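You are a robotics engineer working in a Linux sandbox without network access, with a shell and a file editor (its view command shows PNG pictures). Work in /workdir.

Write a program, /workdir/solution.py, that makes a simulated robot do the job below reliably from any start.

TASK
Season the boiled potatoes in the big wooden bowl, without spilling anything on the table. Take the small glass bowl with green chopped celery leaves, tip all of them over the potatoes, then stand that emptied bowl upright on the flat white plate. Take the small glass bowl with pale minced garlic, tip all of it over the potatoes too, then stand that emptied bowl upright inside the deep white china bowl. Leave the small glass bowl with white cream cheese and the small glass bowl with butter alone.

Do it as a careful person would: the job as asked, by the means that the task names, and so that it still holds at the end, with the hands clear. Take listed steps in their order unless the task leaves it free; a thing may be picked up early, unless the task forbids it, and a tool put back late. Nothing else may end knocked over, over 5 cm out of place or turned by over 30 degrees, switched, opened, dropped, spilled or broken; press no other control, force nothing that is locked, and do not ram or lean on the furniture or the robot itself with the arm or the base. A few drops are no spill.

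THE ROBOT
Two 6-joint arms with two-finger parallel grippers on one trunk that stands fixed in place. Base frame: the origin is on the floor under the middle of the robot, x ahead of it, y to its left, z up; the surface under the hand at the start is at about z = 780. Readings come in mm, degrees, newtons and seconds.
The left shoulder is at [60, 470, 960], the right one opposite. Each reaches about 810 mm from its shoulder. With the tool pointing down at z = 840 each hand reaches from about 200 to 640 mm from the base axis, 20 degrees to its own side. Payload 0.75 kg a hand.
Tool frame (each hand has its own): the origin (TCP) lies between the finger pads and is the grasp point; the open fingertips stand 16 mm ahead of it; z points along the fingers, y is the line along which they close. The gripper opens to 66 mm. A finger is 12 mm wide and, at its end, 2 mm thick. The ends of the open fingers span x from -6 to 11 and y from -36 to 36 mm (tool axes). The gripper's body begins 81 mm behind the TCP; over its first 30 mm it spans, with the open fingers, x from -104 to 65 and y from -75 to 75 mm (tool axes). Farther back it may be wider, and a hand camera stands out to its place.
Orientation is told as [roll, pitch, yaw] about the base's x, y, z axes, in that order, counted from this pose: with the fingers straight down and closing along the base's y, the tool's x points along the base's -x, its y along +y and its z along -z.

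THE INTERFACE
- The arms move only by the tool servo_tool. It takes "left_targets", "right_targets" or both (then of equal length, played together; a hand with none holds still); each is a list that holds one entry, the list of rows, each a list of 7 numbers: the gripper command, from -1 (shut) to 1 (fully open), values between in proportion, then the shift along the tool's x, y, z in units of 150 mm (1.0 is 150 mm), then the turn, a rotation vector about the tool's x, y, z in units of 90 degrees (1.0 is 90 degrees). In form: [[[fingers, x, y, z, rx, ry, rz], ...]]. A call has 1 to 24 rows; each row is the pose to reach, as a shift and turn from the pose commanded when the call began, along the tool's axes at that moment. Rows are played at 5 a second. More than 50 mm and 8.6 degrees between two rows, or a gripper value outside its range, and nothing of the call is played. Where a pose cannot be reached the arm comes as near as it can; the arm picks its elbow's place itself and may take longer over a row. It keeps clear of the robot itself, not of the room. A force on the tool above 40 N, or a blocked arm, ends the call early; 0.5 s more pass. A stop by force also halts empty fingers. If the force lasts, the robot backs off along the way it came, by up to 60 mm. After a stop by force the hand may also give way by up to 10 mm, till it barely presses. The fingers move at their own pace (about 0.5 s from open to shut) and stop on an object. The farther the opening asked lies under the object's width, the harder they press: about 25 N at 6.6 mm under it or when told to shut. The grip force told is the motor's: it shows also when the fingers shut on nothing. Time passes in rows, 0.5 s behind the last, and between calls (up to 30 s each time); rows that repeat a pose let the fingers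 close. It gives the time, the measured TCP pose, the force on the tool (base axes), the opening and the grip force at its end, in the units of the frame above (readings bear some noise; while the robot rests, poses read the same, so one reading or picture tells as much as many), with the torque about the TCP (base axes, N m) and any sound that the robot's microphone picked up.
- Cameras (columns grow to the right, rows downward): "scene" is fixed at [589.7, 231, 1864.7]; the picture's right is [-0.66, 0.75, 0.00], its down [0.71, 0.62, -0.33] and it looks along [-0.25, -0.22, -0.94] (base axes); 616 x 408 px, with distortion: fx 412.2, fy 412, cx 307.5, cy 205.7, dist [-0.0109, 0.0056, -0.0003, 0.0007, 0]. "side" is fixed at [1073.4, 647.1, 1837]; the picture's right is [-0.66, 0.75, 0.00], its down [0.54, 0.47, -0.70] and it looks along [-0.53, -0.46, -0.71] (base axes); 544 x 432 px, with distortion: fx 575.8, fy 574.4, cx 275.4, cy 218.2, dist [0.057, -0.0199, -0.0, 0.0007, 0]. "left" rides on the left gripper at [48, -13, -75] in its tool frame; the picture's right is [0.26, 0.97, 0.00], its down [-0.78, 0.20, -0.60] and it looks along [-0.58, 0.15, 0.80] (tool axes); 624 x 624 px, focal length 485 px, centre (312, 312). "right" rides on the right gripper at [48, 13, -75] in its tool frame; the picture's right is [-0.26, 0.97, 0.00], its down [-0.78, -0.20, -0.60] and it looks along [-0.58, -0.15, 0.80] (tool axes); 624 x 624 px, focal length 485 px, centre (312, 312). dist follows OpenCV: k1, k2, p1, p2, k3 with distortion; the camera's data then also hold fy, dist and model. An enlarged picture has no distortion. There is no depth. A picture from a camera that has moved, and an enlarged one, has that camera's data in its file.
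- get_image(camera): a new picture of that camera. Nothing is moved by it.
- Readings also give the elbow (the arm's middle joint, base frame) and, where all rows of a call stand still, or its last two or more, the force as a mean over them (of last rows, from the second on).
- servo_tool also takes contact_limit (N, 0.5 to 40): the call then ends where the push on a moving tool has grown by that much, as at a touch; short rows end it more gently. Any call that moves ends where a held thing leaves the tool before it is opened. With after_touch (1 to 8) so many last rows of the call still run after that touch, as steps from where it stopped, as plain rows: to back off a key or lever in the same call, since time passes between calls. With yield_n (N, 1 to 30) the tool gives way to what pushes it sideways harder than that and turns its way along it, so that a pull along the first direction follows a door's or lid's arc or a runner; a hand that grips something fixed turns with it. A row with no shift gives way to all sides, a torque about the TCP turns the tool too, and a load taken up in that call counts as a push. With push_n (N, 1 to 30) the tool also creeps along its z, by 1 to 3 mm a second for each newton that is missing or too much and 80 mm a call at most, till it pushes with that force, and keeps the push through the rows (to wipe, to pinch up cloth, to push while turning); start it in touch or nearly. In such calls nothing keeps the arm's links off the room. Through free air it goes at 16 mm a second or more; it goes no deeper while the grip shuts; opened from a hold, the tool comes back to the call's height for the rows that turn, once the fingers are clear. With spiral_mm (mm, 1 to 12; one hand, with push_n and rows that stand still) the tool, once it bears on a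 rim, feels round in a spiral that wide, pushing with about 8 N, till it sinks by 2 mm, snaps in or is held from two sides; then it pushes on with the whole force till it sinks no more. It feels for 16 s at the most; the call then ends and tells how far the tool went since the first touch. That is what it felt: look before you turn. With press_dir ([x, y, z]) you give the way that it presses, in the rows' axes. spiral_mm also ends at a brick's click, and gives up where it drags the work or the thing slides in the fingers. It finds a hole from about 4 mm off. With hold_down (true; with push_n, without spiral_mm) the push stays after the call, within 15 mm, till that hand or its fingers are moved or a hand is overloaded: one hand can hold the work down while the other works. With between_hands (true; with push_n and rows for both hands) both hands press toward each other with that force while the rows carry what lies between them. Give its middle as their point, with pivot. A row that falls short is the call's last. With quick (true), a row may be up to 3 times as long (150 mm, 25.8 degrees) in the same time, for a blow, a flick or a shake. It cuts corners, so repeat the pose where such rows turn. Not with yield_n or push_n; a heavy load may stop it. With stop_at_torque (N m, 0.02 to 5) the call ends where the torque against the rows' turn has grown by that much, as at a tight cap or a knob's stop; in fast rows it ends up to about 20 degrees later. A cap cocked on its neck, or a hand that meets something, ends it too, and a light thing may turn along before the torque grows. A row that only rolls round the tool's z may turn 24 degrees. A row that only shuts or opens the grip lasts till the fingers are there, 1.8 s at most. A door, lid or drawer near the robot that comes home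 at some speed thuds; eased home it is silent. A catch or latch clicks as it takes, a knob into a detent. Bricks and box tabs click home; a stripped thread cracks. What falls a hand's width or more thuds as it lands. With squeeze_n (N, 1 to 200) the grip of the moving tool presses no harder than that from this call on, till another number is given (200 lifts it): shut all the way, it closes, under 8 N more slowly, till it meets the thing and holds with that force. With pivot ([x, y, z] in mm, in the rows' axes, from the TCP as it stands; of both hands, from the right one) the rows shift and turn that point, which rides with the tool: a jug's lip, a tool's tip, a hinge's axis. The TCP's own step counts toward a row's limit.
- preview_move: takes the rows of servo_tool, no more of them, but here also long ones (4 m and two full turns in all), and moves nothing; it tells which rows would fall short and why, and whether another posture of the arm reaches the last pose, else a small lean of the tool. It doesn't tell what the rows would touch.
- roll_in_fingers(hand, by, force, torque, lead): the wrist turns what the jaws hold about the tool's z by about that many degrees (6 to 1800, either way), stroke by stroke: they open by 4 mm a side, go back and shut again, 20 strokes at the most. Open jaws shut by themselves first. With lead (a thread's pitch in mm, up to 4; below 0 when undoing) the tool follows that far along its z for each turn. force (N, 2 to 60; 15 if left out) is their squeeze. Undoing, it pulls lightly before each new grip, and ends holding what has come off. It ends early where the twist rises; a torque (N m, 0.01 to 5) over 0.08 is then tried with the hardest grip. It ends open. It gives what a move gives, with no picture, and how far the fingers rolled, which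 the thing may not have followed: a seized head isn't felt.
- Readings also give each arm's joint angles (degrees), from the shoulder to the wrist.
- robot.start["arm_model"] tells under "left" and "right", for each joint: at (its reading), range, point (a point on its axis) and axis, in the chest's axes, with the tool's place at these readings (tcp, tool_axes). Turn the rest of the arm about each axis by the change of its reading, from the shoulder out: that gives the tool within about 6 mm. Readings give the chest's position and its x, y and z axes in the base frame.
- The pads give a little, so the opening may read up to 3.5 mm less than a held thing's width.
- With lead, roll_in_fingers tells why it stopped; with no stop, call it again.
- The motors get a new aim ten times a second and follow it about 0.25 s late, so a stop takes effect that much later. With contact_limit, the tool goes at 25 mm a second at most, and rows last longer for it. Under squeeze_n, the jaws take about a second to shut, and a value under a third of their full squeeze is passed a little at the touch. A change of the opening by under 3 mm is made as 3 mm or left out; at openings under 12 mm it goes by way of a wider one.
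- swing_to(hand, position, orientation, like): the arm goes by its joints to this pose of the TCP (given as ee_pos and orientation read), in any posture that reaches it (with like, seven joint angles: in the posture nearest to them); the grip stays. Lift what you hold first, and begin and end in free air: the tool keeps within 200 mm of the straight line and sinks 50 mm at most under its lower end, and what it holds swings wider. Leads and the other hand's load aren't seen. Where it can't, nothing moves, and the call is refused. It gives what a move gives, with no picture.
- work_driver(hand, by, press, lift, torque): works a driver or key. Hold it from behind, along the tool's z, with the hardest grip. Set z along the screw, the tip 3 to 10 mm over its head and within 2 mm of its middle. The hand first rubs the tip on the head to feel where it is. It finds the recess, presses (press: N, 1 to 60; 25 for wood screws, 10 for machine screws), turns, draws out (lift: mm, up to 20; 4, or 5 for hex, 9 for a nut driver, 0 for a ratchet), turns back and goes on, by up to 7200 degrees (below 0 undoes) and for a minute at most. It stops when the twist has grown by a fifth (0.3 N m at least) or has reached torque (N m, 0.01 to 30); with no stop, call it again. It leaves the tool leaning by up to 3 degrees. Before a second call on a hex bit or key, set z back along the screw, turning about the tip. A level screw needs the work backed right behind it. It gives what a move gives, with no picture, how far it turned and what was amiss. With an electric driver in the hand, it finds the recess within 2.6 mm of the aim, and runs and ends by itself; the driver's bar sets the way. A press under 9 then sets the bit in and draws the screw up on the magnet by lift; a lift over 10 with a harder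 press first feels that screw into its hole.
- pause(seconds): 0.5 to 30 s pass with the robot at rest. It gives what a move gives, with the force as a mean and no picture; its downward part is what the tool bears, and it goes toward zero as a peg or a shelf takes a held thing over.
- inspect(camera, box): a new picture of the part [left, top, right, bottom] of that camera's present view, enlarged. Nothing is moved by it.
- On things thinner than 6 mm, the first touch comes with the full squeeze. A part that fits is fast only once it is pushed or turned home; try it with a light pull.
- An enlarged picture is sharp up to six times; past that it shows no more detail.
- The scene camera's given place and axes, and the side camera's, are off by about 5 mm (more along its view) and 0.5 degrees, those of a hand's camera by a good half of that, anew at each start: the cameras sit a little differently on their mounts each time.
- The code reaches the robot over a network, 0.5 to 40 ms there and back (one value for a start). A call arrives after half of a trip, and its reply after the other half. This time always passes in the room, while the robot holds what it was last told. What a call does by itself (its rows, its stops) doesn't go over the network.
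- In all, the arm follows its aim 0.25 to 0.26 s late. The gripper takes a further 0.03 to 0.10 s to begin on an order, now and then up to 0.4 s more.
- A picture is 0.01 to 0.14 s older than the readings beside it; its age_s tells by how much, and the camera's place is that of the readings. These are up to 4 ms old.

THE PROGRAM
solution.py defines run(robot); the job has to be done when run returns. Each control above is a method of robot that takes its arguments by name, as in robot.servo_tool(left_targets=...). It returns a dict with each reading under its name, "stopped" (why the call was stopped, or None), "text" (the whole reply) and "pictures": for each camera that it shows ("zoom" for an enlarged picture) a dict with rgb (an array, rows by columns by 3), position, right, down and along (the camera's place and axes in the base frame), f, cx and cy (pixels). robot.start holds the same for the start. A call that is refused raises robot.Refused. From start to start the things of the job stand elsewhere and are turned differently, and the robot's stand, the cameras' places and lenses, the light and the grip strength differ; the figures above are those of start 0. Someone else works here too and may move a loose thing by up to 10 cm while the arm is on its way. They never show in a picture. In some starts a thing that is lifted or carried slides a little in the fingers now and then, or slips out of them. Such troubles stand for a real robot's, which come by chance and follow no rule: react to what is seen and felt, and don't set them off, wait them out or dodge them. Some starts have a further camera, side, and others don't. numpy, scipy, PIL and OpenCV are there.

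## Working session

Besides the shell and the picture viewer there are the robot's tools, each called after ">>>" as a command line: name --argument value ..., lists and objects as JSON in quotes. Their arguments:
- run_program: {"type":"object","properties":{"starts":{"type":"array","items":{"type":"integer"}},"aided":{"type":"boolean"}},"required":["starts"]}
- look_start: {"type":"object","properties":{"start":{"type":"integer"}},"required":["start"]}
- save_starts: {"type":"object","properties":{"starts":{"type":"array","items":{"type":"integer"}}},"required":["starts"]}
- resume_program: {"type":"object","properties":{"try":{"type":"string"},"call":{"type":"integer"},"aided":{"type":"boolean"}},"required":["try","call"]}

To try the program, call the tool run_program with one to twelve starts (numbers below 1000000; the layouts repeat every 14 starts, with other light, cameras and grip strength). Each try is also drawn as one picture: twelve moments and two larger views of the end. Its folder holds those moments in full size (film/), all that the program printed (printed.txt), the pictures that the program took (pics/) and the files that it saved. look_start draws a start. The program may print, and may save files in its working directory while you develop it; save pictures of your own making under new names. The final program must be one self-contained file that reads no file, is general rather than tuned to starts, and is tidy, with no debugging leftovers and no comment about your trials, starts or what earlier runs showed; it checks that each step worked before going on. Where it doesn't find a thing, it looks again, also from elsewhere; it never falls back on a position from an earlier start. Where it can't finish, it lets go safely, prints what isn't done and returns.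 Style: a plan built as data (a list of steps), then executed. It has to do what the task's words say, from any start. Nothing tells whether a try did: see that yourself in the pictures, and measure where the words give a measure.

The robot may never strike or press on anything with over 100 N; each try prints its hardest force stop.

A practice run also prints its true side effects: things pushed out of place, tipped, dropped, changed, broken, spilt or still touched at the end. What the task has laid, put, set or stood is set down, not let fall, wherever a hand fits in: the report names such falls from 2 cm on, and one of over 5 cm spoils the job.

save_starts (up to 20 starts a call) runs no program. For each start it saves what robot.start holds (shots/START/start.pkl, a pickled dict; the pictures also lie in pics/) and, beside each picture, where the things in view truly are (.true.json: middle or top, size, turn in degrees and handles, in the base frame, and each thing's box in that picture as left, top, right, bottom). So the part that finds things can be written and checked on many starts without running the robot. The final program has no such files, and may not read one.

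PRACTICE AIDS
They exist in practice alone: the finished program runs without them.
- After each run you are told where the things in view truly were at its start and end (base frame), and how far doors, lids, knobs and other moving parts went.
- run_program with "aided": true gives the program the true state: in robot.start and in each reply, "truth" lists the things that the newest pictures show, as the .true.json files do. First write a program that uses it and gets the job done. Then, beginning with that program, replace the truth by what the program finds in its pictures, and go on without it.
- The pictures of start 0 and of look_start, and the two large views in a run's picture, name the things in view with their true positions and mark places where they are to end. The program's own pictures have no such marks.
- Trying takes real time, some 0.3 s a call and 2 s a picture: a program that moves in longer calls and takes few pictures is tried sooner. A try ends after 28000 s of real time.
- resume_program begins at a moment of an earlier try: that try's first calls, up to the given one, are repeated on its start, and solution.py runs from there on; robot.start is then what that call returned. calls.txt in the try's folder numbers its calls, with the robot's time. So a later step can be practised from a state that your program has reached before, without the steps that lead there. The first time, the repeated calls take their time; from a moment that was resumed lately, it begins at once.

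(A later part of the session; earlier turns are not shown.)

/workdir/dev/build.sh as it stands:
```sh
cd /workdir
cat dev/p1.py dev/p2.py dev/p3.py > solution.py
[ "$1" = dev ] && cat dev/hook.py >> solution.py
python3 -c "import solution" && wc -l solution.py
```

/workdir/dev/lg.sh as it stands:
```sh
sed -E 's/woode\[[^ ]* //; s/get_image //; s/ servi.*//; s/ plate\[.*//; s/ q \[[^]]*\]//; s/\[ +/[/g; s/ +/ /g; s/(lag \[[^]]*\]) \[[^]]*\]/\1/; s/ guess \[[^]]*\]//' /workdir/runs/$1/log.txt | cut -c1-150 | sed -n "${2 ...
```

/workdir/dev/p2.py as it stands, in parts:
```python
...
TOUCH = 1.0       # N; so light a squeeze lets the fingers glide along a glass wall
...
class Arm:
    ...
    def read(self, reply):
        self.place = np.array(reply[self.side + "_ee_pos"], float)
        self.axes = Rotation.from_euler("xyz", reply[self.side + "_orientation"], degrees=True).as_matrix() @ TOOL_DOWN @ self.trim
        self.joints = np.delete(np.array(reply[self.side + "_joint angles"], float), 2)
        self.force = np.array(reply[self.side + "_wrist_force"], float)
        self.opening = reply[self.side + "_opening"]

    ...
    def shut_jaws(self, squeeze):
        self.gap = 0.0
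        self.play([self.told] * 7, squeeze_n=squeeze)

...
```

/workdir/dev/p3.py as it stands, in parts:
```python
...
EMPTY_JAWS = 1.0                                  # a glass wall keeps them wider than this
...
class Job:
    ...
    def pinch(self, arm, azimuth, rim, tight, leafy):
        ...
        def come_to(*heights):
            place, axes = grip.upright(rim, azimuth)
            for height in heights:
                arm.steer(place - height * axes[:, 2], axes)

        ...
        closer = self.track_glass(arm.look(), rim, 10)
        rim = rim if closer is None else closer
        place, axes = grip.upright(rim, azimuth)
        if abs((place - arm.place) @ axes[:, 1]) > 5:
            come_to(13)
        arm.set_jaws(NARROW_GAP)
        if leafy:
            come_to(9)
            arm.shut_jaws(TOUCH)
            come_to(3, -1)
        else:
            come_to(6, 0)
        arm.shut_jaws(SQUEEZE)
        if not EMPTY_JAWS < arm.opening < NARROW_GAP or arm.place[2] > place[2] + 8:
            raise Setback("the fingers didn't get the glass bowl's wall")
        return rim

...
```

>>> run_program --starts '[140,113,106,119]' --aided true

```text
start 140: the program ran to its end; ended at 218 s after 140 calls; force stops 0; side effects: none; picture: runs/112_start140/film.png
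truly, at the start (base frame, mm): small glass bowl middle [550.0, -230.0, 801.0], turned -90.0 degrees; wooden bowl middle [530.0, 0.0, 822.0], turned -90.0 degrees; side plate middle [388.0, -296.0, 790.0], turned 93.0 degrees; small glass bowl middle [541.0, 316.0, 801.0], turned -7.0 degrees; serving dish middle [371.0, 265.0, 814.0], turned 61.0 degrees; serving spoon middle [434.0, -4.0, 845.0], turned -134.0 degrees; potato piece middle [487.0, -59.0, 800.0], turned -90.0 degrees; potato piece middle [481.0, -2.0, 815.0], turned -97.0 degrees; potato piece middle [457.0, 11.0, 798.0], turned -89.0 degrees; potato piece middle [473.0, -19.0, 798.0], turned -93.0 degrees; potato piece middle [509.0, -40.0, 814.0], turned -89.0 degrees; potato piece middle [504.0, -75.0, 801.0], turned -92.0 degrees; potato piece middle [520.0, 45.0, 814.0], turned -86.0 degrees; potato piece middle [494.0, -38.0, 794.0], turned -98.0 degrees; potato piece middle [531.0, -61.0, 814.0], turned -83.0 degrees; potato piece middle [498.0, -21.0, 794.0], turned -89.0 degrees
truly, at the end (base frame, mm): small glass bowl middle [656.0, -143.0, 801.0], turned -83.0 degrees; wooden bowl middle [530.0, 0.0, 822.0], turned -90.0 degrees; side plate middle [388.0, -296.0, 790.0], turned 93.0 degrees; small glass bowl middle [541.0, 316.0, 801.0], turned -7.0 degrees; serving dish middle [371.0, 265.0, 814.0], turned 61.0 degrees; dish cloth middle [601.0, -701.0, 769.0], its own corners [[434.0, -573.0, 769.0], [471.0, -857.0, 769.0], [759.0, -825.0, 769.0], [721.0, -540.0, 770.0]], 100% lying open; teaspoon middle [620.0, 700.0, 787.0], turned -78.0 degrees
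DEPTH -9
Trouble: the fingers didn't get the glass bowl's wall.
Trouble: the fingers didn't get the glass bowl's wall.
Trouble: the fingers didn't get the glass bowl's wall.
Trouble: the fingers didn't get the glass bowl's wall.
Trouble: the fingers didn't get the glass bowl's wall.
Trouble: the fingers didn't get the glass bowl's wall.
Not done: take the celery bowl; tip the celery over the potatoes; stand the celery bowl on the plate; take the garlic bowl; tip the garlic over the potatoes; stand the garlic bowl in the china bowl; see that the celery bowl is still on the plate; see that the garlic bowl is still in the china bowl.

start 113: the program ran to its end; ended at 116 s after 97 calls; force stops 0; side effects: none; picture: runs/112_start113/film.png
truly, at the start (base frame, mm): small glass bowl middle [500.0, -230.0, 801.0], turned -90.0 degrees; wooden bowl middle [480.0, 0.0, 822.0], turned -90.0 degrees; side plate middle [345.0, -240.0, 790.0], turned -90.0 degrees; small glass bowl middle [490.0, 230.0, 801.0], turned -90.0 degrees; serving dish middle [330.0, 312.0, 814.0], turned -25.0 degrees; serving spoon middle [384.0, -4.0, 845.0], turned -134.0 degrees; potato piece middle [407.0, 11.0, 798.0], turned -89.0 degrees; potato piece middle [431.0, -3.0, 815.0], turned -97.0 degrees; potato piece middle [437.0, -60.0, 800.0], turned -90.0 degrees; potato piece middle [422.0, -20.0, 798.0], turned -93.0 degrees; potato piece middle [459.0, -40.0, 814.0], turned -89.0 degrees; potato piece middle [421.0, 25.0, 795.0], turned -89.0 degrees; potato piece middle [454.0, -75.0, 801.0], turned -92.0 degrees; potato piece middle [470.0, 45.0, 814.0], turned -86.0 degrees; potato piece middle [444.0, -38.0, 794.0], turned -98.0 degrees; potato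 piece middle [481.0, -61.0, 814.0], turned -83.0 degrees
truly, at the end (base frame, mm): small glass bowl middle [347.0, -236.0, 807.0], turned -62.0 degrees; wooden bowl middle [480.0, 0.0, 822.0], turned -90.0 degrees; side plate middle [345.0, -240.0, 790.0], turned -90.0 degrees; small glass bowl middle [385.0, 365.0, 809.0], turned -86.0 degrees; serving dish middle [382.0, 357.0, 814.0], turned -20.0 degrees; teaspoon middle [570.0, 700.0, 787.0], turned -78.0 degrees; dish cloth middle [551.0, -701.0, 769.0], its own corners [[384.0, -573.0, 769.0], [421.0, -858.0, 769.0], [709.0, -825.0, 769.0], [671.0, -540.0, 770.0]], 100% lying open; kitchen scale tare button middle [679.0, 635.0, 799.0], slid to -0.0 (shut 0.0, open 2.0)
truly, parts that move: kitchen scale tare button slides from 0 (shut) to 2 (open) mm: -0 at the start, -0 to -0 on the way, -0 at the end; salt spout flap turns from 0 (shut) to 55 (open) degrees: -0 at the start, -0 to -0 on the way, -0 at the end
DEPTH -5
Trouble: the china bowl wasn't where it had been seen.
Both bowls are emptied over the potatoes and stand in their places.

start 106: the program ran to its end; ended at 108 s after 92 calls; force stops 0; side effects: none; picture: runs/112_start106/film.png
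truly, at the start (base frame, mm): small glass bowl middle [600.0, -180.0, 801.0], turned -90.0 degrees; wooden bowl middle [580.0, 50.0, 822.0], turned -90.0 degrees; side plate middle [445.0, -190.0, 790.0], turned -90.0 degrees; small glass bowl middle [593.0, 293.0, 801.0], turned -13.0 degrees; serving dish middle [410.0, 364.0, 814.0], turned 73.0 degrees; serving spoon middle [484.0, 46.0, 845.0], turned -134.0 degrees; potato piece middle [507.0, 61.0, 798.0], turned -89.0 degrees; potato piece middle [521.0, 75.0, 795.0], turned -89.0 degrees; potato piece middle [537.0, -9.0, 800.0], turned -90.0 degrees; potato piece middle [531.0, 48.0, 815.0], turned -97.0 degrees; potato piece middle [523.0, 31.0, 798.0], turned -93.0 degrees; potato piece middle [554.0, -25.0, 801.0], turned -92.0 degrees; potato piece middle [570.0, 95.0, 814.0], turned -86.0 degrees; potato piece middle [559.0, 10.0, 814.0], turned -89.0 degrees; potato piece middle [544.0, 12.0, 794.0], turned -98.0 degrees; potato piece middle [552.0, 74.0, 797.0], turned -91.0 degrees
truly, at the end (base frame, mm): small glass bowl middle [442.0, -183.0, 807.0], turned -80.0 degrees; wooden bowl middle [580.0, 50.0, 822.0], turned -90.0 degrees; side plate middle [445.0, -190.0, 790.0], turned -90.0 degrees; small glass bowl middle [414.0, 353.0, 810.0], turned -27.0 degrees; serving dish middle [411.0, 363.0, 814.0], turned 73.0 degrees; dish cloth middle [651.0, -651.0, 769.0], its own corners [[484.0, -523.0, 769.0], [521.0, -807.0, 769.0], [809.0, -775.0, 769.0], [771.0, -490.0, 770.0]], 100% lying open
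DEPTH -7
Both bowls are emptied over the potatoes and stand in their places.

start 119: the program ran to its end; ended at 210 s after 141 calls; force stops 0; side effects: none; picture: runs/112_start119/film.png
truly, at the start (base frame, mm): small glass bowl middle [600.0, -230.0, 801.0], turned -90.0 degrees; wooden bowl middle [580.0, 0.0, 822.0], turned -90.0 degrees; side plate middle [445.0, -240.0, 790.0], turned -90.0 degrees; small glass bowl middle [588.0, 363.0, 801.0], turned -141.0 degrees; serving dish middle [407.0, 279.0, 814.0], turned -162.0 degrees; serving spoon middle [484.0, -4.0, 845.0], turned -134.0 degrees; potato piece middle [507.0, 11.0, 798.0], turned -89.0 degrees; potato piece middle [521.0, 25.0, 795.0], turned -89.0 degrees; potato piece middle [522.0, -20.0, 798.0], turned -93.0 degrees; potato piece middle [531.0, -3.0, 815.0], turned -97.0 degrees; potato piece middle [537.0, -60.0, 800.0], turned -90.0 degrees; potato piece middle [570.0, 45.0, 814.0], turned -86.0 degrees; potato piece middle [559.0, -40.0, 814.0], turned -89.0 degrees; potato piece middle [554.0, -75.0, 801.0], turned -92.0 degrees; potato piece middle [544.0, -38.0, 794.0], turned -98.0 degrees; potato piece middle [552.0, 24.0, 797.0], turned -91.0 degrees
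truly, at the end (base frame, mm): small glass bowl middle [667.0, -194.0, 801.0], turned -124.0 degrees; wooden bowl middle [580.0, 0.0, 822.0], turned -90.0 degrees; side plate middle [445.0, -240.0, 790.0], turned -90.0 degrees; small glass bowl middle [588.0, 363.0, 801.0], turned -141.0 degrees; serving dish middle [407.0, 279.0, 814.0], turned -162.0 degrees; dish cloth middle [651.0, -701.0, 769.0], its own corners [[484.0, -573.0, 769.0], [521.0, -858.0, 769.0], [809.0, -825.0, 769.0], [771.0, -540.0, 770.0]], 100% lying open; teaspoon middle [670.0, 700.0, 787.0], turned -78.0 degrees
DEPTH -10
Trouble: the fingers didn't get the glass bowl's wall.
Trouble: the fingers didn't get the glass bowl's wall.
Trouble: the fingers didn't get the glass bowl's wall.
Trouble: the fingers didn't get the glass bowl's wall.
Trouble: the fingers didn't get the glass bowl's wall.
Trouble: the fingers didn't get the glass bowl's wall.
Not done: take the celery bowl; tip the celery over the potatoes; stand the celery bowl on the plate; take the garlic bowl; tip the garlic over the potatoes; stand the garlic bowl in the china bowl; see that the celery bowl is still on the plate; see that the garlic bowl is still in the china bowl.
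```

```bash
cd /workdir; sh dev/lg.sh 112_start119 | grep -E "^ #[0-9]+ r|!!" | sed -n 3,16p; for s in 106 113; do sed -n '/stand the/,$p' runs/112_start$s/log.txt | grep -E "^==|held|landing|n1 |glass\[" | sed -E 's/woode\[[^ ]* //; s/get_image //; s/ plate\[[^ ]*//; s/ q \[[^]]*\]//; s/\[ +/[/g; s/ +/ /g; s/lag \[[^]]*\] \[[^]]*\] F \[[^]]*\]//' | grep -v -E "scene|side" | cut -c1-100 | sed -n '/stand the garlic/,/check/p' | tail -24; done
```

```text
 #10 r n4 [547.7 -267.6 874. ] lag [-0.4 -1. -15.5] F [20. 7.1 -4. ] gap 34.0 res -9.4 t 21
 #11 r n1 [549.3 -265. 871.6] lag [-1.4 -1.1 -15.2] F [19.4 6.6 -3.9] gap 34.0 res -9.2 t 21
 #13 r n2 [557.3 -261.7 875. ] lag [-2.5 -0.9 1.2] F [-16.3 -6.9 2.1] gap 34.0 res 1.5 t 22
 #14 r n3 [561.7 -258.9 845. ] lag [-2.9 -0.4 2. ] F [-17.4 -6.7 3.6] gap 34.0 res 2.5 t 24
 #16 r n4 [563.2 -258.4 845. ] lag [-1.4 0.1 2. ] F [-17.1 -6.2 1.7] gap 6.0 res 1.7 t 25
 #17 r n1 [564.4 -258.2 844.3] lag [1.5 2. 6.2] F [0.7 -0.4 4.5] gap 6.0 res 5.0 t 26
 #18 r n7 [564.2 -258.3 843.4] lag [1.3 1.9 5.3] F [3.1 0.5 4.4] gap 0.0 res 4.5 t 28
 #19 r n1 [564.1 -258.9 838.5] lag [2.4 2.1 9.4] F [1.7 0. 5.2] gap 0.0 res 6.9 t 29
 #20 r n1 [564.3 -258.8 829.1] lag [2.7 1.7 8. ] F [3.6 2.1 6.4] gap 0.0 res 6.7 t 30
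 #21 r n7 [563.9 -258.7 828.1] lag [2.3 1.8 7. ] F [2.6 0.5 6.2] gap 0.0 res 6.1 t 32
!! Setback("the fingers didn't get the glass bowl's wall")
 #22 r n4 [562.1 -259.1 825.3] lag [0.5 1.4 4.2] F [-3.3 -1.8 3.9] gap 16.0 res 3.7 t 33
 #23 r n8 [543.3 -270.3 877.5] lag [-0.8 2.5 -15.5] F [19. 6.5 -4.1] gap 16.0 res -9.4 t 35
 #24 r n3 [541.1 -272.1 932.8] lag [-3. 0.7 -20.2] F [-1.5 0.3 -9.2] gap 66.0 res -13.9 t 37
== stand stand the garlic bowl in the china bowl
 #66 PIC left glass[442,-183,807]/0 glass[412,378,908]/28 servi[410,364,814]/0
 match_held_rim 0.40 -5.25
 #67 PIC left glass[442,-183,807]/0 glass[412,378,908]/28 servi[410,364,814]/0
 landing 916.9
 #69 PIC left glass[442,-183,807]/0 glass[410,349,888]/4 servi[410,364,814]/0
 match_held_rim 0.50 -6.00
 landing 881.9
 #71 PIC left glass[442,-183,807]/0 glass[415,349,857]/5 servi[410,364,814]/0
 match_held_rim 0.53 -6.50
 landing 863.9
 #73 PIC left glass[442,-183,807]/0 glass[413,351,834]/5 servi[410,364,814]/0
 match_held_rim 0.42 -6.25
 landing 841.9
 #74 l n1 [379.1 372.4 860.5]  gap 2.5 res 4.9 t 89
 #75 l n1 [379.8 372.4 855.6]  gap 2.5 res 4.4 t 90
 #76 l n1 [379.2 372.7 851.5]  gap 2.5 res 4.0 t 91
 #77 l n1 [379.5 372.7 848. ]  gap 2.5 res 4.8 t 91
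 #78 l n1 [379.6 372.7 843.9]  gap 2.5 res 4.7 t 92
 #79 l n1 [379.9 372.8 841.1]  gap 2.5 res 7.4 t 93
 #80 l n1 [379.6 372.8 840.7]  gap 2.5 res 2.0 t 94
 #84 PIC left glass[442,-183,807]/0 glass[414,353,810]/3 servi[411,363,814]/0
== check see that the celery bowl is still on the plate
== recover 
== stand stand the garlic bowl in the china bowl
 #71 PIC left glass[347,-236,807]/0 glass[393,356,917]/25 servi[382,350,814]/0
 match_held_rim 0.48 -3.75
 #72 PIC left glass[347,-236,807]/0 glass[393,356,917]/25 servi[382,350,814]/0
 landing 910.1
 #74 PIC left glass[347,-236,807]/0 glass[383,359,879]/6 servi[382,350,814]/0
 match_held_rim 0.50 -4.50
 landing 875.1
 #76 PIC left glass[347,-236,807]/0 glass[392,358,850]/6 servi[382,350,814]/0
 match_held_rim 0.50 -4.75
 landing 857.1
 #78 PIC left glass[347,-236,807]/0 glass[388,360,829]/6 servi[382,350,814]/0
 match_held_rim 0.43 -5.00
 landing 835.1
 #79 l n1 [362.8 387.4 854.3]  gap 3.6 res 3.6 t 97
 #80 l n1 [362.7 388. 850.5]  gap 3.6 res 4.0 t 98
 #81 l n1 [362.1 387.6 846.6]  gap 3.6 res 4.2 t 98
 #82 l n1 [361.5 387.6 842.4]  gap 3.6 res 4.2 t 99
 #83 l n1 [362. 387. 838.7]  gap 3.6 res 5.0 t 100
 #84 l n1 [361.7 386.1 835.4]  gap 3.8 res 6.8 t 101
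 #85 l n1 [361.1 386.1 835.4]  gap 3.8 res 1.1 t 101
 #89 PIC left glass[347,-236,807]/0 glass[385,365,809]/0 servi[382,357,814]/0
== check see that the celery bowl is still on the plate
```

```bash
cd /workdir; python3 - <<'E'
s=open('dev/p3.py').read()
old='''            arm.shut_jaws(TOUCH)
            come_to(3, -1)
'''
new='''            arm.shut_jaws(TOUCH)
            if arm.opening > EMPTY_JAWS:
                come_to(3, -1)
'''
assert old in s
s=s.replace(old,new)
open('dev/p3.py','w').write(s)
E
sed -n '/# ---- stand/,/def judge_stood/p' dev/p3.py; grep -hE "n7 .*gap" runs/0[6-9]*/log.txt runs/111*/log.txt | grep -E " r n7" | sed -E 's/.*gap ([0-9.]+).*/\1/' | sort -n | awk '{a[NR]=$1} END{print NR,a[1],a[2],a[3],a[4],a[5],a[int(NR/10)],a[int(NR/2)],a[NR]}'
```

```text
    # ---- stand

    def stand(self, step):
        glass, target, bowl, scene = step.glass, step.target, self.bowls[step.glass], self.scene
        arm = bowl.arm
        seat = (target.floor + GLASS_HEIGHT - target.height) * UP
        goal = scene.place(target, arm)
        azimuth = choose_azimuth(arm, bowl.grip, goal + seat, scene.obstacles(arm, glass, target), arm.pose)
        if azimuth is None:
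            raise Setback(f"there is no room for the hand at the {target.name}")
        leaning = turn(-28 * heading(azimuth + 90)) @ bowl.grip.upright(goal, azimuth)[1]
        lookout = bowl.grip.holding(at_height(goal, TABLE + arm.rise + 150), leaning)
        self.carry(glass, *lookout)
        view = arm.look_past_fingers()
        view.mask(view.project(bowl.grip.rim(*arm.pose) + (GLASS_RADIUS + 2) * spokes(arm.axes @ bowl.grip.axis, 60)))
        score, seen = match_vessel(view, target, goal, 40, step=1.0, least=0.22)
        if score > 0.45:
            goal = seen
        else:
            self.confirm_from_aside(glass, target, lookout)
        self.set_down(glass, goal + seat, azimuth, tight=target.tight)
        view = arm.look()
        flaw = self.judge_stood(step, view, self.spot_glass(view, scene.place(glass, arm), 30)[0])
        if flaw:
            raise Setback(flaw)

    def judge_stood(self, step, view, rim):
175 2.4 2.4 2.5 2.5 2.5 2.6 3.4 34.1
```

```bash
cd /workdir; sh dev/build.sh; cp solution.py dev/final_113.py; python3 -m pyflakes solution.py 2>&1 | head; python3 - <<'E'
import re,ast
s=open('/workdir/solution.py').read()
t=ast.parse(s)
names=set()
for n in ast.walk(t):
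    if isinstance(n,(ast.FunctionDef,ast.ClassDef)): names.add(n.name)
    if isinstance(n,ast.Name) and isinstance(n.ctx,ast.Store): names.add(n.id)
    if isinstance(n,ast.Attribute) and isinstance(n.ctx,ast.Store): names.add(n.attr)
    if isinstance(n,ast.arg): names.add(n.arg)
    if isinstance(n,ast.alias): names.add(n.asname or n.name)
print([n for n in names if len(re.findall(r'\b'+n+r'\b',s))<2])
print(max(len(l) for l in s.split('\n')))
E
```

```text
1155 solution.py
python3.13: No module named pyflakes
[]
134
```

>>> run_program --starts '[148,149,150,151,152,153,154,155,156,157,158,159]'

```text
start 148: the program ran to its end; ended at 173 s after 108 calls; force stops 0; side effects: none; picture: runs/113_start148/film.png
truly, at the start (base frame, mm): small glass bowl middle [600.0, -180.0, 801.0], turned -90.0 degrees; wooden bowl middle [580.0, 50.0, 822.0], turned -90.0 degrees; side plate middle [445.0, -190.0, 790.0], turned -90.0 degrees; small glass bowl middle [593.0, 293.0, 801.0], turned -13.0 degrees; serving dish middle [410.0, 364.0, 814.0], turned 73.0 degrees; serving spoon middle [484.0, 46.0, 845.0], turned -134.0 degrees; potato piece middle [507.0, 61.0, 798.0], turned -89.0 degrees; potato piece middle [521.0, 75.0, 795.0], turned -89.0 degrees; potato piece middle [531.0, 48.0, 815.0], turned -97.0 degrees; potato piece middle [537.0, -9.0, 800.0], turned -90.0 degrees; potato piece middle [523.0, 31.0, 798.0], turned -93.0 degrees; potato piece middle [570.0, 95.0, 814.0], turned -86.0 degrees; potato piece middle [554.0, -25.0, 801.0], turned -92.0 degrees; potato piece middle [559.0, 10.0, 814.0], turned -89.0 degrees; potato piece middle [552.0, 74.0, 797.0], turned -91.0 degrees; potato piece middle [544.0, 12.0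, 794.0], turned -98.0 degrees
truly, at the end (base frame, mm): small glass bowl middle [442.0, -187.0, 807.0], turned -81.0 degrees; wooden bowl middle [580.0, 50.0, 822.0], turned -90.0 degrees; side plate middle [445.0, -190.0, 790.0], turned -90.0 degrees; small glass bowl middle [402.0, 355.0, 809.0], turned -34.0 degrees; serving dish middle [402.0, 364.0, 814.0], turned 73.0 degrees; dish cloth middle [651.0, -651.0, 769.0], its own corners [[484.0, -523.0, 769.0], [521.0, -807.0, 769.0], [809.0, -775.0, 769.0], [771.0, -490.0, 770.0]], 100% lying open; teaspoon middle [670.0, 750.0, 787.0], turned -78.0 degrees
Both bowls are emptied over the potatoes and stand in their places.

start 149: the program ran to its end; ended at 174 s after 107 calls; force stops 0; side effects: none; picture: runs/113_start149/film.png
truly, at the start (base frame, mm): small glass bowl middle [550.0, -230.0, 801.0], turned -90.0 degrees; wooden bowl middle [530.0, 0.0, 822.0], turned -90.0 degrees; side plate middle [395.0, -240.0, 790.0], turned -90.0 degrees; small glass bowl middle [530.0, 257.0, 801.0], turned 130.0 degrees; serving dish middle [380.0, 240.0, 814.0], turned -90.0 degrees; serving spoon middle [434.0, -4.0, 845.0], turned -134.0 degrees; potato piece middle [457.0, 11.0, 798.0], turned -89.0 degrees; potato piece middle [481.0, -3.0, 815.0], turned -97.0 degrees; potato piece middle [487.0, -60.0, 800.0], turned -90.0 degrees; potato piece middle [472.0, -20.0, 798.0], turned -93.0 degrees; potato piece middle [471.0, 25.0, 795.0], turned -89.0 degrees; potato piece middle [509.0, -40.0, 814.0], turned -89.0 degrees; potato piece middle [504.0, -75.0, 801.0], turned -92.0 degrees; potato piece middle [494.0, -38.0, 794.0], turned -98.0 degrees; potato piece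 middle [520.0, 45.0, 814.0], turned -86.0 degrees; potato piece middle [498.0, -22.0, 794.0], turned -89.0 degrees
truly, at the end (base frame, mm): small glass bowl middle [393.0, -244.0, 807.0], turned -60.0 degrees; wooden bowl middle [530.0, 0.0, 822.0], turned -90.0 degrees; side plate middle [395.0, -240.0, 790.0], turned -90.0 degrees; small glass bowl middle [373.0, 237.0, 809.0], turned 112.0 degrees; serving dish middle [374.0, 246.0, 814.0], turned -91.0 degrees; dish cloth middle [601.0, -701.0, 769.0], its own corners [[434.0, -573.0, 769.0], [471.0, -858.0, 769.0], [759.0, -825.0, 769.0], [721.0, -540.0, 770.0]], 100% lying open; teaspoon middle [620.0, 700.0, 787.0], turned -78.0 degrees
truly, parts that move: kitchen scale tare button slides from 0 (shut) to 2 (open) mm: -0 at the start, -0 to -0 on the way, -0 at the end; salt spout flap turns from 0 (shut) to 55 (open) degrees: -0 at the start, -0 to -0 on the way, -0 at the end
Both bowls are emptied over the potatoes and stand in their places.

start 150: the program ran to its end; ended at 170 s after 108 calls; force stops 0; side effects: none; picture: runs/113_start150/film.png
truly, at the start (base frame, mm): small glass bowl middle [600.0, -230.0, 801.0], turned -90.0 degrees; wooden bowl middle [580.0, 0.0, 822.0], turned -90.0 degrees; side plate middle [426.0, -287.0, 790.0], turned -102.0 degrees; small glass bowl middle [584.0, 313.0, 801.0], turned 74.0 degrees; serving dish middle [417.0, 321.0, 814.0], turned 1.0 degrees; serving spoon middle [484.0, -4.0, 845.0], turned -134.0 degrees; potato piece middle [507.0, 11.0, 798.0], turned -89.0 degrees; potato piece middle [521.0, 25.0, 795.0], turned -89.0 degrees; potato piece middle [531.0, -3.0, 815.0], turned -97.0 degrees; potato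 piece middle [522.0, -20.0, 798.0], turned -93.0 degrees; potato piece middle [532.0, 5.0, 796.0], turned -92.0 degrees; potato piece middle [570.0, 45.0, 814.0], turned -86.0 degrees; potato piece middle [552.0, 24.0, 797.0], turned -91.0 degrees; potato piece middle [563.0, 0.0, 811.0], turned -85.0 degrees
truly, at the end (base frame, mm): small glass bowl middle [422.0, -289.0, 807.0], turned -68.0 degrees; wooden bowl middle [580.0, 0.0, 822.0], turned -90.0 degrees; side plate middle [426.0, -287.0, 790.0], turned -102.0 degrees; small glass bowl middle [425.0, 324.0, 809.0], turned 81.0 degrees; serving dish middle [416.0, 324.0, 814.0], turned 4.0 degrees; teaspoon middle [670.0, 700.0, 787.0], turned -78.0 degrees; dish cloth middle [651.0, -701.0, 769.0], its own corners [[484.0, -573.0, 769.0], [521.0, -858.0, 769.0], [809.0, -825.0, 769.0], [771.0, -540.0, 770.0]], 100% lying open
truly, parts that move: kitchen scale tare button slides from 0 (shut) to 2 (open) mm: -0 at the start, -0 to -0 on the way, -0 at the end
Both bowls are emptied over the potatoes and stand in their places.

start 151: the program ran to its end; ended at 174 s after 109 calls; force stops 0; side effects: none; picture: runs/113_start151/film.png
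truly, at the start (base frame, mm): small glass bowl middle [600.0, -180.0, 801.0], turned -90.0 degrees; wooden bowl middle [580.0, 50.0, 822.0], turned -90.0 degrees; side plate middle [445.0, -190.0, 790.0], turned -90.0 degrees; small glass bowl middle [590.0, 359.0, 801.0], turned -176.0 degrees; serving dish middle [428.0, 317.0, 814.0], turned -56.0 degrees; serving spoon middle [484.0, 46.0, 845.0], turned -134.0 degrees; potato piece middle [507.0, 61.0, 798.0], turned -89.0 degrees; potato piece middle [537.0, -9.0, 800.0], turned -90.0 degrees; potato piece middle [523.0, 31.0, 798.0], turned -93.0 degrees; potato piece middle [531.0, 48.0, 815.0], turned -97.0 degrees; potato piece middle [521.0, 75.0, 795.0], turned -89.0 degrees; potato piece middle [554.0, -25.0, 801.0], turned -92.0 degrees; potato piece middle [559.0, 10.0, 814.0], turned -89.0 degrees; potato piece middle [544.0, 12.0, 794.0], turned -98.0 degrees; potato piece middle [570.0, 95.0, 814.0], turned -86.0 degrees; potato piece middle [532.0, 55.0, 796.0], turned -92.0 degrees
truly, at the end (base frame, mm): small glass bowl middle [452.0, -201.0, 807.0], turned -79.0 degrees; wooden bowl middle [580.0, 50.0, 822.0], turned -90.0 degrees; side plate middle [445.0, -190.0, 790.0], turned -90.0 degrees; small glass bowl middle [431.0, 312.0, 809.0], turned 169.0 degrees; serving dish middle [425.0, 319.0, 814.0], turned -55.0 degrees; dish cloth middle [651.0, -651.0, 769.0], its own corners [[484.0, -523.0, 769.0], [521.0, -807.0, 769.0], [809.0, -775.0, 769.0], [771.0, -490.0, 770.0]], 100% lying open; teaspoon middle [670.0, 750.0, 787.0], turned -78.0 degrees
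Both bowls are emptied over the potatoes and stand in their places.

start 152: the program ran to its end; ended at 171 s after 106 calls; force stops 0; side effects: none; picture: runs/113_start152/film.png
truly, at the start (base frame, mm): small glass bowl middle [550.0, -230.0, 801.0], turned -90.0 degrees; wooden bowl middle [530.0, 0.0, 822.0], turned -90.0 degrees; side plate middle [395.0, -240.0, 790.0], turned -90.0 degrees; small glass bowl middle [540.0, 230.0, 801.0], turned -90.0 degrees; serving dish middle [402.0, 280.0, 814.0], turned -88.0 degrees; serving spoon middle [434.0, -4.0, 845.0], turned -134.0 degrees; potato piece middle [457.0, 11.0, 798.0], turned -89.0 degrees; potato piece middle [471.0, 25.0, 795.0], turned -89.0 degrees; potato piece middle [481.0, -2.0, 815.0], turned -97.0 degrees; potato piece middle [520.0, 45.0, 814.0], turned -86.0 degrees; potato piece middle [502.0, 24.0, 797.0], turned -91.0 degrees; potato piece middle [473.0, -19.0, 798.0], turned -93.0 degrees; potato piece middle [513.0, 0.0, 811.0], turned -85.0 degrees; potato piece middle [528.0, 42.0, 796.0], turned -89.0 degrees; potato piece middle [551.0, 69.0, 803.0], turned -92.0 degrees; potato piece middle [534.0, 22.0, 809.0], turned -97.0 degrees
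truly, at the end (base frame, mm): small glass bowl middle [401.0, -244.0, 807.0], turned -65.0 degrees; wooden bowl middle [530.0, 0.0, 822.0], turned -90.0 degrees; side plate middle [395.0, -240.0, 790.0], turned -90.0 degrees; small glass bowl middle [394.0, 288.0, 809.0], turned -70.0 degrees; serving dish middle [390.0, 289.0, 814.0], turned -90.0 degrees; dish cloth middle [601.0, -701.0, 769.0], its own corners [[434.0, -573.0, 769.0], [471.0, -857.0, 769.0], [759.0, -825.0, 769.0], [721.0, -540.0, 770.0]], 100% lying open; teaspoon middle [620.0, 700.0, 787.0], turned -78.0 degrees
truly, parts that move: kitchen scale tare button slides from 0 (shut) to 2 (open) mm: -0 at the start, -0 to -0 on the way, -0 at the end; salt spout flap turns from 0 (shut) to 55 (open) degrees: -0 at the start, -0 to -0 on the way, -0 at the end
Both bowls are emptied over the potatoes and stand in their places.

start 153: the program ran to its end; ended at 169 s after 109 calls; force stops 0; side effects: none; picture: runs/113_start153/film.png
truly, at the start (base frame, mm): small glass bowl middle [600.0, -180.0, 801.0], turned -90.0 degrees; wooden bowl middle [580.0, 50.0, 822.0], turned -90.0 degrees; side plate middle [425.0, -238.0, 790.0], turned -100.0 degrees; small glass bowl middle [590.0, 264.0, 801.0], turned -170.0 degrees; serving dish middle [426.0, 400.0, 814.0], turned -78.0 degrees; serving spoon middle [484.0, 46.0, 845.0], turned -134.0 degrees; potato piece middle [507.0, 61.0, 798.0], turned -89.0 degrees; potato piece middle [531.0, 47.0, 815.0], turned -97.0 degrees; potato piece middle [521.0, 75.0, 795.0], turned -89.0 degrees; potato piece middle [523.0, 30.0, 798.0], turned -93.0 degrees; potato piece middle [570.0, 95.0, 814.0], turned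 -86.0 degrees; potato piece middle [552.0, 74.0, 797.0], turned -91.0 degrees; potato piece middle [563.0, 50.0, 811.0], turned -85.0 degrees; potato piece middle [537.0, -10.0, 800.0], turned -90.0 degrees; potato piece middle [559.0, 10.0, 814.0], turned -89.0 degrees; potato piece middle [548.0, 28.0, 794.0], turned -89.0 degrees
truly, at the end (base frame, mm): small glass bowl middle [428.0, -245.0, 807.0], turned -73.0 degrees; wooden bowl middle [580.0, 50.0, 822.0], turned -90.0 degrees; side plate middle [425.0, -238.0, 790.0], turned -100.0 degrees; small glass bowl middle [423.0, 404.0, 809.0], turned 171.0 degrees; serving dish middle [418.0, 406.0, 814.0], turned -77.0 degrees; dish cloth middle [651.0, -651.0, 769.0], its own corners [[484.0, -523.0, 769.0], [521.0, -808.0, 769.0], [809.0, -775.0, 769.0], [771.0, -490.0, 770.0]], 100% lying open; teaspoon middle [670.0, 750.0, 787.0], turned -78.0 degrees
Both bowls are emptied over the potatoes and stand in their places.

start 154: the program ran to its end; ended at 171 s after 105 calls; force stops 0; side effects: none; picture: runs/113_start154/film.png
truly, at the start (base frame, mm): small glass bowl middle [550.0, -230.0, 801.0], turned -90.0 degrees; wooden bowl middle [530.0, 0.0, 822.0], turned -90.0 degrees; side plate middle [388.0, -296.0, 790.0], turned 93.0 degrees; small glass bowl middle [541.0, 316.0, 801.0], turned -7.0 degrees; serving dish middle [371.0, 265.0, 814.0], turned 61.0 degrees; serving spoon middle [434.0, -4.0, 845.0], turned -134.0 degrees; potato piece middle [457.0, 11.0, 798.0], turned -89.0 degrees; potato piece middle [481.0, -3.0, 815.0], turned -97.0 degrees; potato piece middle [520.0, 45.0, 814.0], turned -86.0 degrees; potato piece middle [502.0, 24.0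, 797.0], turned -91.0 degrees; potato piece middle [472.0, -20.0, 798.0], turned -93.0 degrees; potato piece middle [513.0, 0.0, 811.0], turned -85.0 degrees; potato piece middle [528.0, 42.0, 796.0], turned -89.0 degrees; potato piece middle [551.0, 69.0, 803.0], turned -92.0 degrees; potato piece middle [487.0, -60.0, 800.0], turned -90.0 degrees; potato piece middle [534.0, 22.0, 809.0], turned -97.0 degrees
truly, at the end (base frame, mm): small glass bowl middle [385.0, -286.0, 807.0], turned -64.0 degrees; wooden bowl middle [530.0, 0.0, 822.0], turned -90.0 degrees; side plate middle [388.0, -296.0, 790.0], turned 93.0 degrees; small glass bowl middle [379.0, 258.0, 810.0], turned -31.0 degrees; serving dish middle [371.0, 264.0, 814.0], turned 63.0 degrees; teaspoon middle [620.0, 700.0, 787.0], turned -78.0 degrees; dish cloth middle [601.0, -701.0, 769.0], its own corners [[434.0, -573.0, 769.0], [471.0, -858.0, 769.0], [759.0, -825.0, 769.0], [721.0, -540.0, 770.0]], 100% lying open
truly, parts that move: kitchen scale tare button slides from 0 (shut) to 2 (open) mm: -0 at the start, -0 to -0 on the way, -0 at the end
Both bowls are emptied over the potatoes and stand in their places.

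start 155: the program ran to its end; ended at 176 s after 105 calls; force stops 0; side effects: none; picture: runs/113_start155/film.png
truly, at the start (base frame, mm): small glass bowl middle [500.0, -230.0, 801.0], turned -90.0 degrees; wooden bowl middle [480.0, 0.0, 822.0], turned -90.0 degrees; side plate middle [345.0, -240.0, 790.0], turned -90.0 degrees; small glass bowl middle [490.0, 230.0, 801.0], turned -90.0 degrees; serving dish middle [330.0, 312.0, 814.0], turned -25.0 degrees; serving spoon middle [384.0, -4.0, 845.0], turned -134.0 degrees; potato piece middle [431.0, -3.0, 815.0], turned -97.0 degrees; potato piece middle [407.0, 11.0, 798.0], turned -89.0 degrees; potato piece middle [437.0, -60.0, 800.0], turned -90.0 degrees; potato piece middle [422.0, -20.0, 798.0], turned -93.0 degrees; potato piece middle [459.0, -40.0, 814.0], turned -89.0 degrees; potato piece middle [454.0, -75.0, 801.0], turned -92.0 degrees; potato piece middle [421.0, 25.0, 795.0], turned -89.0 degrees; potato piece middle [444.0, -38.0, 794.0], turned -98.0 degrees; potato piece middle [463.0, 0.0, 811.0], turned -85.0 degrees; potato piece middle [481.0, -61.0, 814.0], turned -83.0 degrees
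truly, at the end (base frame, mm): small glass bowl middle [344.0, -238.0, 807.0], turned -58.0 degrees; wooden bowl middle [480.0, 0.0, 822.0], turned -90.0 degrees; side plate middle [345.0, -240.0, 790.0], turned -90.0 degrees; small glass bowl middle [324.0, 319.0, 809.0], turned -17.0 degrees; serving dish middle [325.0, 312.0, 814.0], turned -28.0 degrees; teaspoon middle [570.0, 700.0, 787.0], turned -78.0 degrees; dish cloth middle [551.0, -701.0, 769.0], its own corners [[384.0, -573.0, 769.0], [421.0, -858.0, 769.0], [709.0, -825.0, 769.0], [671.0, -540.0, 770.0]], 100% lying open; kitchen scale tare button middle [679.0, 635.0, 799.0], slid to -0.0 (shut 0.0, open 2.0)
truly, parts that move: kitchen scale tare button slides from 0 (shut) to 2 (open) mm: -0 at the start, -0 to -0 on the way, -0 at the end; salt spout flap turns from 0 (shut) to 55 (open) degrees: -0 at the start, -0 to -0 on the way, -0 at the end
Both bowls are emptied over the potatoes and stand in their places.

start 156: the program ran to its end; ended at 174 s after 105 calls; force stops 0; side effects: none; picture: runs/113_start156/film.png
truly, at the start (base frame, mm): small glass bowl middle [550.0, -230.0, 801.0], turned -90.0 degrees; wooden bowl middle [530.0, 0.0, 822.0], turned -90.0 degrees; side plate middle [372.0, -261.0, 790.0], turned -89.0 degrees; small glass bowl middle [543.0, 277.0, 801.0], turned -84.0 degrees; serving dish middle [358.0, 255.0, 814.0], turned 161.0 degrees; serving spoon middle [434.0, -4.0, 845.0], turned -134.0 degrees; potato piece middle [457.0, 11.0, 798.0], turned -89.0 degrees; potato piece middle [481.0, -2.0, 815.0], turned -97.0 degrees; potato piece middle [487.0, -59.0, 800.0], turned -90.0 degrees; potato piece middle [471.0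, 25.0, 795.0], turned -89.0 degrees; potato piece middle [473.0, -19.0, 798.0], turned -93.0 degrees; potato piece middle [509.0, -40.0, 814.0], turned -89.0 degrees; potato piece middle [504.0, -75.0, 801.0], turned -92.0 degrees; potato piece middle [520.0, 45.0, 814.0], turned -86.0 degrees; potato piece middle [482.0, 5.0, 796.0], turned -92.0 degrees; potato piece middle [494.0, -38.0, 794.0], turned -98.0 degrees
truly, at the end (base frame, mm): small glass bowl middle [383.0, -268.0, 807.0], turned -62.0 degrees; wooden bowl middle [530.0, 0.0, 822.0], turned -90.0 degrees; side plate middle [372.0, -261.0, 790.0], turned -90.0 degrees; small glass bowl middle [360.0, 254.0, 809.0], turned -120.0 degrees; serving dish middle [353.0, 259.0, 814.0], turned 161.0 degrees; dish cloth middle [601.0, -701.0, 769.0], its own corners [[434.0, -573.0, 769.0], [471.0, -857.0, 769.0], [759.0, -825.0, 769.0], [721.0, -540.0, 770.0]], 100% lying open; teaspoon middle [620.0, 700.0, 787.0], turned -78.0 degrees
truly, parts that move: kitchen scale tare button slides from 0 (shut) to 2 (open) mm: -0 at the start, -0 to -0 on the way, -0 at the end
Both bowls are emptied over the potatoes and stand in their places.

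start 157: the program ran to its end; ended at 179 s after 107 calls; force stops 0; side effects: none; picture: runs/113_start157/film.png
truly, at the start (base frame, mm): small glass bowl middle [550.0, -230.0, 801.0], turned -90.0 degrees; wooden bowl middle [530.0, 0.0, 822.0], turned -90.0 degrees; side plate middle [395.0, -240.0, 790.0], turned -90.0 degrees; small glass bowl middle [545.0, 264.0, 801.0], turned 3.0 degrees; serving dish middle [366.0, 296.0, 814.0], turned -111.0 degrees; serving spoon middle [434.0, -4.0, 845.0], turned -134.0 degrees; potato piece middle [457.0, 11.0, 798.0], turned -89.0 degrees; potato piece middle [481.0, -2.0, 815.0], turned -97.0 degrees; potato piece middle [471.0, 25.0, 795.0], turned -89.0 degrees; potato piece middle [473.0, -19.0, 798.0], turned -93.0 degrees; potato piece middle [482.0, 5.0, 796.0], turned -92.0 degrees; potato piece middle [520.0, 45.0, 814.0], turned -86.0 degrees; potato piece middle [502.0, 24.0, 797.0], turned -91.0 degrees; potato piece middle [513.0, 0.0, 811.0], turned -85.0 degrees; potato piece middle [487.0, -59.0, 800.0], turned -90.0 degrees; potato piece middle [509.0, -40.0, 814.0], turned -89.0 degrees
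truly, at the end (base frame, mm): small glass bowl middle [400.0, -246.0, 807.0], turned -63.0 degrees; wooden bowl middle [530.0, 0.0, 822.0], turned -90.0 degrees; side plate middle [395.0, -240.0, 790.0], turned -90.0 degrees; small glass bowl middle [365.0, 303.0, 809.0], turned -9.0 degrees; serving dish middle [359.0, 304.0, 814.0], turned -111.0 degrees; dish cloth middle [601.0, -701.0, 769.0], its own corners [[434.0, -573.0, 769.0], [471.0, -857.0, 769.0], [759.0, -825.0, 769.0], [721.0, -540.0, 770.0]], 100% lying open
truly, parts that move: salt spout flap turns from 0 (shut) to 55 (open) degrees: -0 at the start, -0 to -0 on the way, -0 at the end
Both bowls are emptied over the potatoes and stand in their places.

start 158: the program ran to its end; ended at 177 s after 106 calls; force stops 0; side effects: none; picture: runs/113_start158/film.png
truly, at the start (base frame, mm): small glass bowl middle [500.0, -230.0, 801.0], turned -90.0 degrees; wooden bowl middle [480.0, 0.0, 822.0], turned -90.0 degrees; side plate middle [345.0, -240.0, 790.0], turned -90.0 degrees; small glass bowl middle [477.0, 334.0, 801.0], turned -55.0 degrees; serving dish middle [307.0, 306.0, 814.0], turned 73.0 degrees; serving spoon middle [384.0, -4.0, 845.0], turned -134.0 degrees; potato piece middle [437.0, -60.0, 800.0], turned -90.0 degrees; potato piece middle [431.0, -3.0, 815.0], turned -97.0 degrees; potato piece middle [422.0, -20.0, 798.0], turned -93.0 degrees; potato piece middle [407.0, 11.0, 798.0], turned -89.0 degrees; potato piece middle [459.0, -40.0, 814.0], turned -89.0 degrees; potato piece middle [454.0, -75.0, 801.0], turned -92.0 degrees; potato piece middle [470.0, 45.0, 814.0], turned -86.0 degrees; potato piece middle [444.0, -38.0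, 794.0], turned -98.0 degrees; potato piece middle [421.0, 25.0, 795.0], turned -89.0 degrees; potato piece middle [481.0, -61.0, 814.0], turned -83.0 degrees
truly, at the end (base frame, mm): small glass bowl middle [351.0, -252.0, 807.0], turned -56.0 degrees; wooden bowl middle [480.0, 0.0, 822.0], turned -90.0 degrees; side plate middle [345.0, -240.0, 790.0], turned -90.0 degrees; small glass bowl middle [301.0, 303.0, 809.0], turned -13.0 degrees; serving dish middle [304.0, 304.0, 814.0], turned 70.0 degrees; dish cloth middle [551.0, -701.0, 769.0], its own corners [[384.0, -573.0, 769.0], [421.0, -858.0, 769.0], [709.0, -825.0, 769.0], [671.0, -540.0, 770.0]], 100% lying open
truly, parts that move: salt spout flap turns from 0 (shut) to 55 (open) degrees: -0 at the start, -0 to -0 on the way, -0 at the end
Both bowls are emptied over the potatoes and stand in their places.

start 159: the program ran to its end; ended at 177 s after 108 calls; force stops 0; side effects: none; picture: runs/113_start159/film.png
truly, at the start (base frame, mm): small glass bowl middle [500.0, -180.0, 801.0], turned -90.0 degrees; wooden bowl middle [480.0, 50.0, 822.0], turned -90.0 degrees; side plate middle [345.0, -190.0, 790.0], turned -90.0 degrees; small glass bowl middle [478.0, 346.0, 801.0], turned 94.0 degrees; serving dish middle [319.0, 395.0, 814.0], turned -16.0 degrees; serving spoon middle [384.0, 46.0, 845.0], turned -134.0 degrees; potato piece middle [437.0, -10.0, 800.0], turned -90.0 degrees; potato piece middle [431.0, 47.0, 815.0], turned -97.0 degrees; potato piece middle [459.0, 10.0, 814.0], turned -89.0 degrees; potato piece middle [423.0, 30.0, 798.0], turned -93.0 degrees; potato piece middle [454.0, -25.0, 801.0], turned -92.0 degrees; potato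 piece middle [470.0, 95.0, 814.0], turned -86.0 degrees; potato piece middle [407.0, 61.0, 798.0], turned -89.0 degrees; potato piece middle [444.0, 12.0, 794.0], turned -98.0 degrees; potato piece middle [481.0, -11.0, 814.0], turned -83.0 degrees; potato piece middle [421.0, 75.0, 795.0], turned -89.0 degrees
truly, at the end (base frame, mm): small glass bowl middle [345.0, -193.0, 807.0], turned -50.0 degrees; wooden bowl middle [480.0, 50.0, 822.0], turned -90.0 degrees; side plate middle [345.0, -190.0, 790.0], turned -90.0 degrees; small glass bowl middle [327.0, 404.0, 809.0], turned 175.0 degrees; serving dish middle [322.0, 396.0, 814.0], turned -16.0 degrees; dish cloth middle [551.0, -651.0, 769.0], its own corners [[384.0, -523.0, 769.0], [421.0, -808.0, 769.0], [709.0, -775.0, 769.0], [671.0, -490.0, 770.0]], 100% lying open; teaspoon middle [570.0, 750.0, 787.0], turned -78.0 degrees; kitchen scale tare button middle [679.0, 685.0, 799.0], slid to -0.0 (shut 0.0, open 2.0)
truly, parts that move: kitchen scale tare button slides from 0 (shut) to 2 (open) mm: -0 at the start, -0 to -0 on the way, -0 at the end; salt spout flap turns from 0 (shut) to 55 (open) degrees: -0 at the start, -0 to -0 on the way, -0 at the end
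Both bowls are emptied over the potatoes and stand in their places.
```

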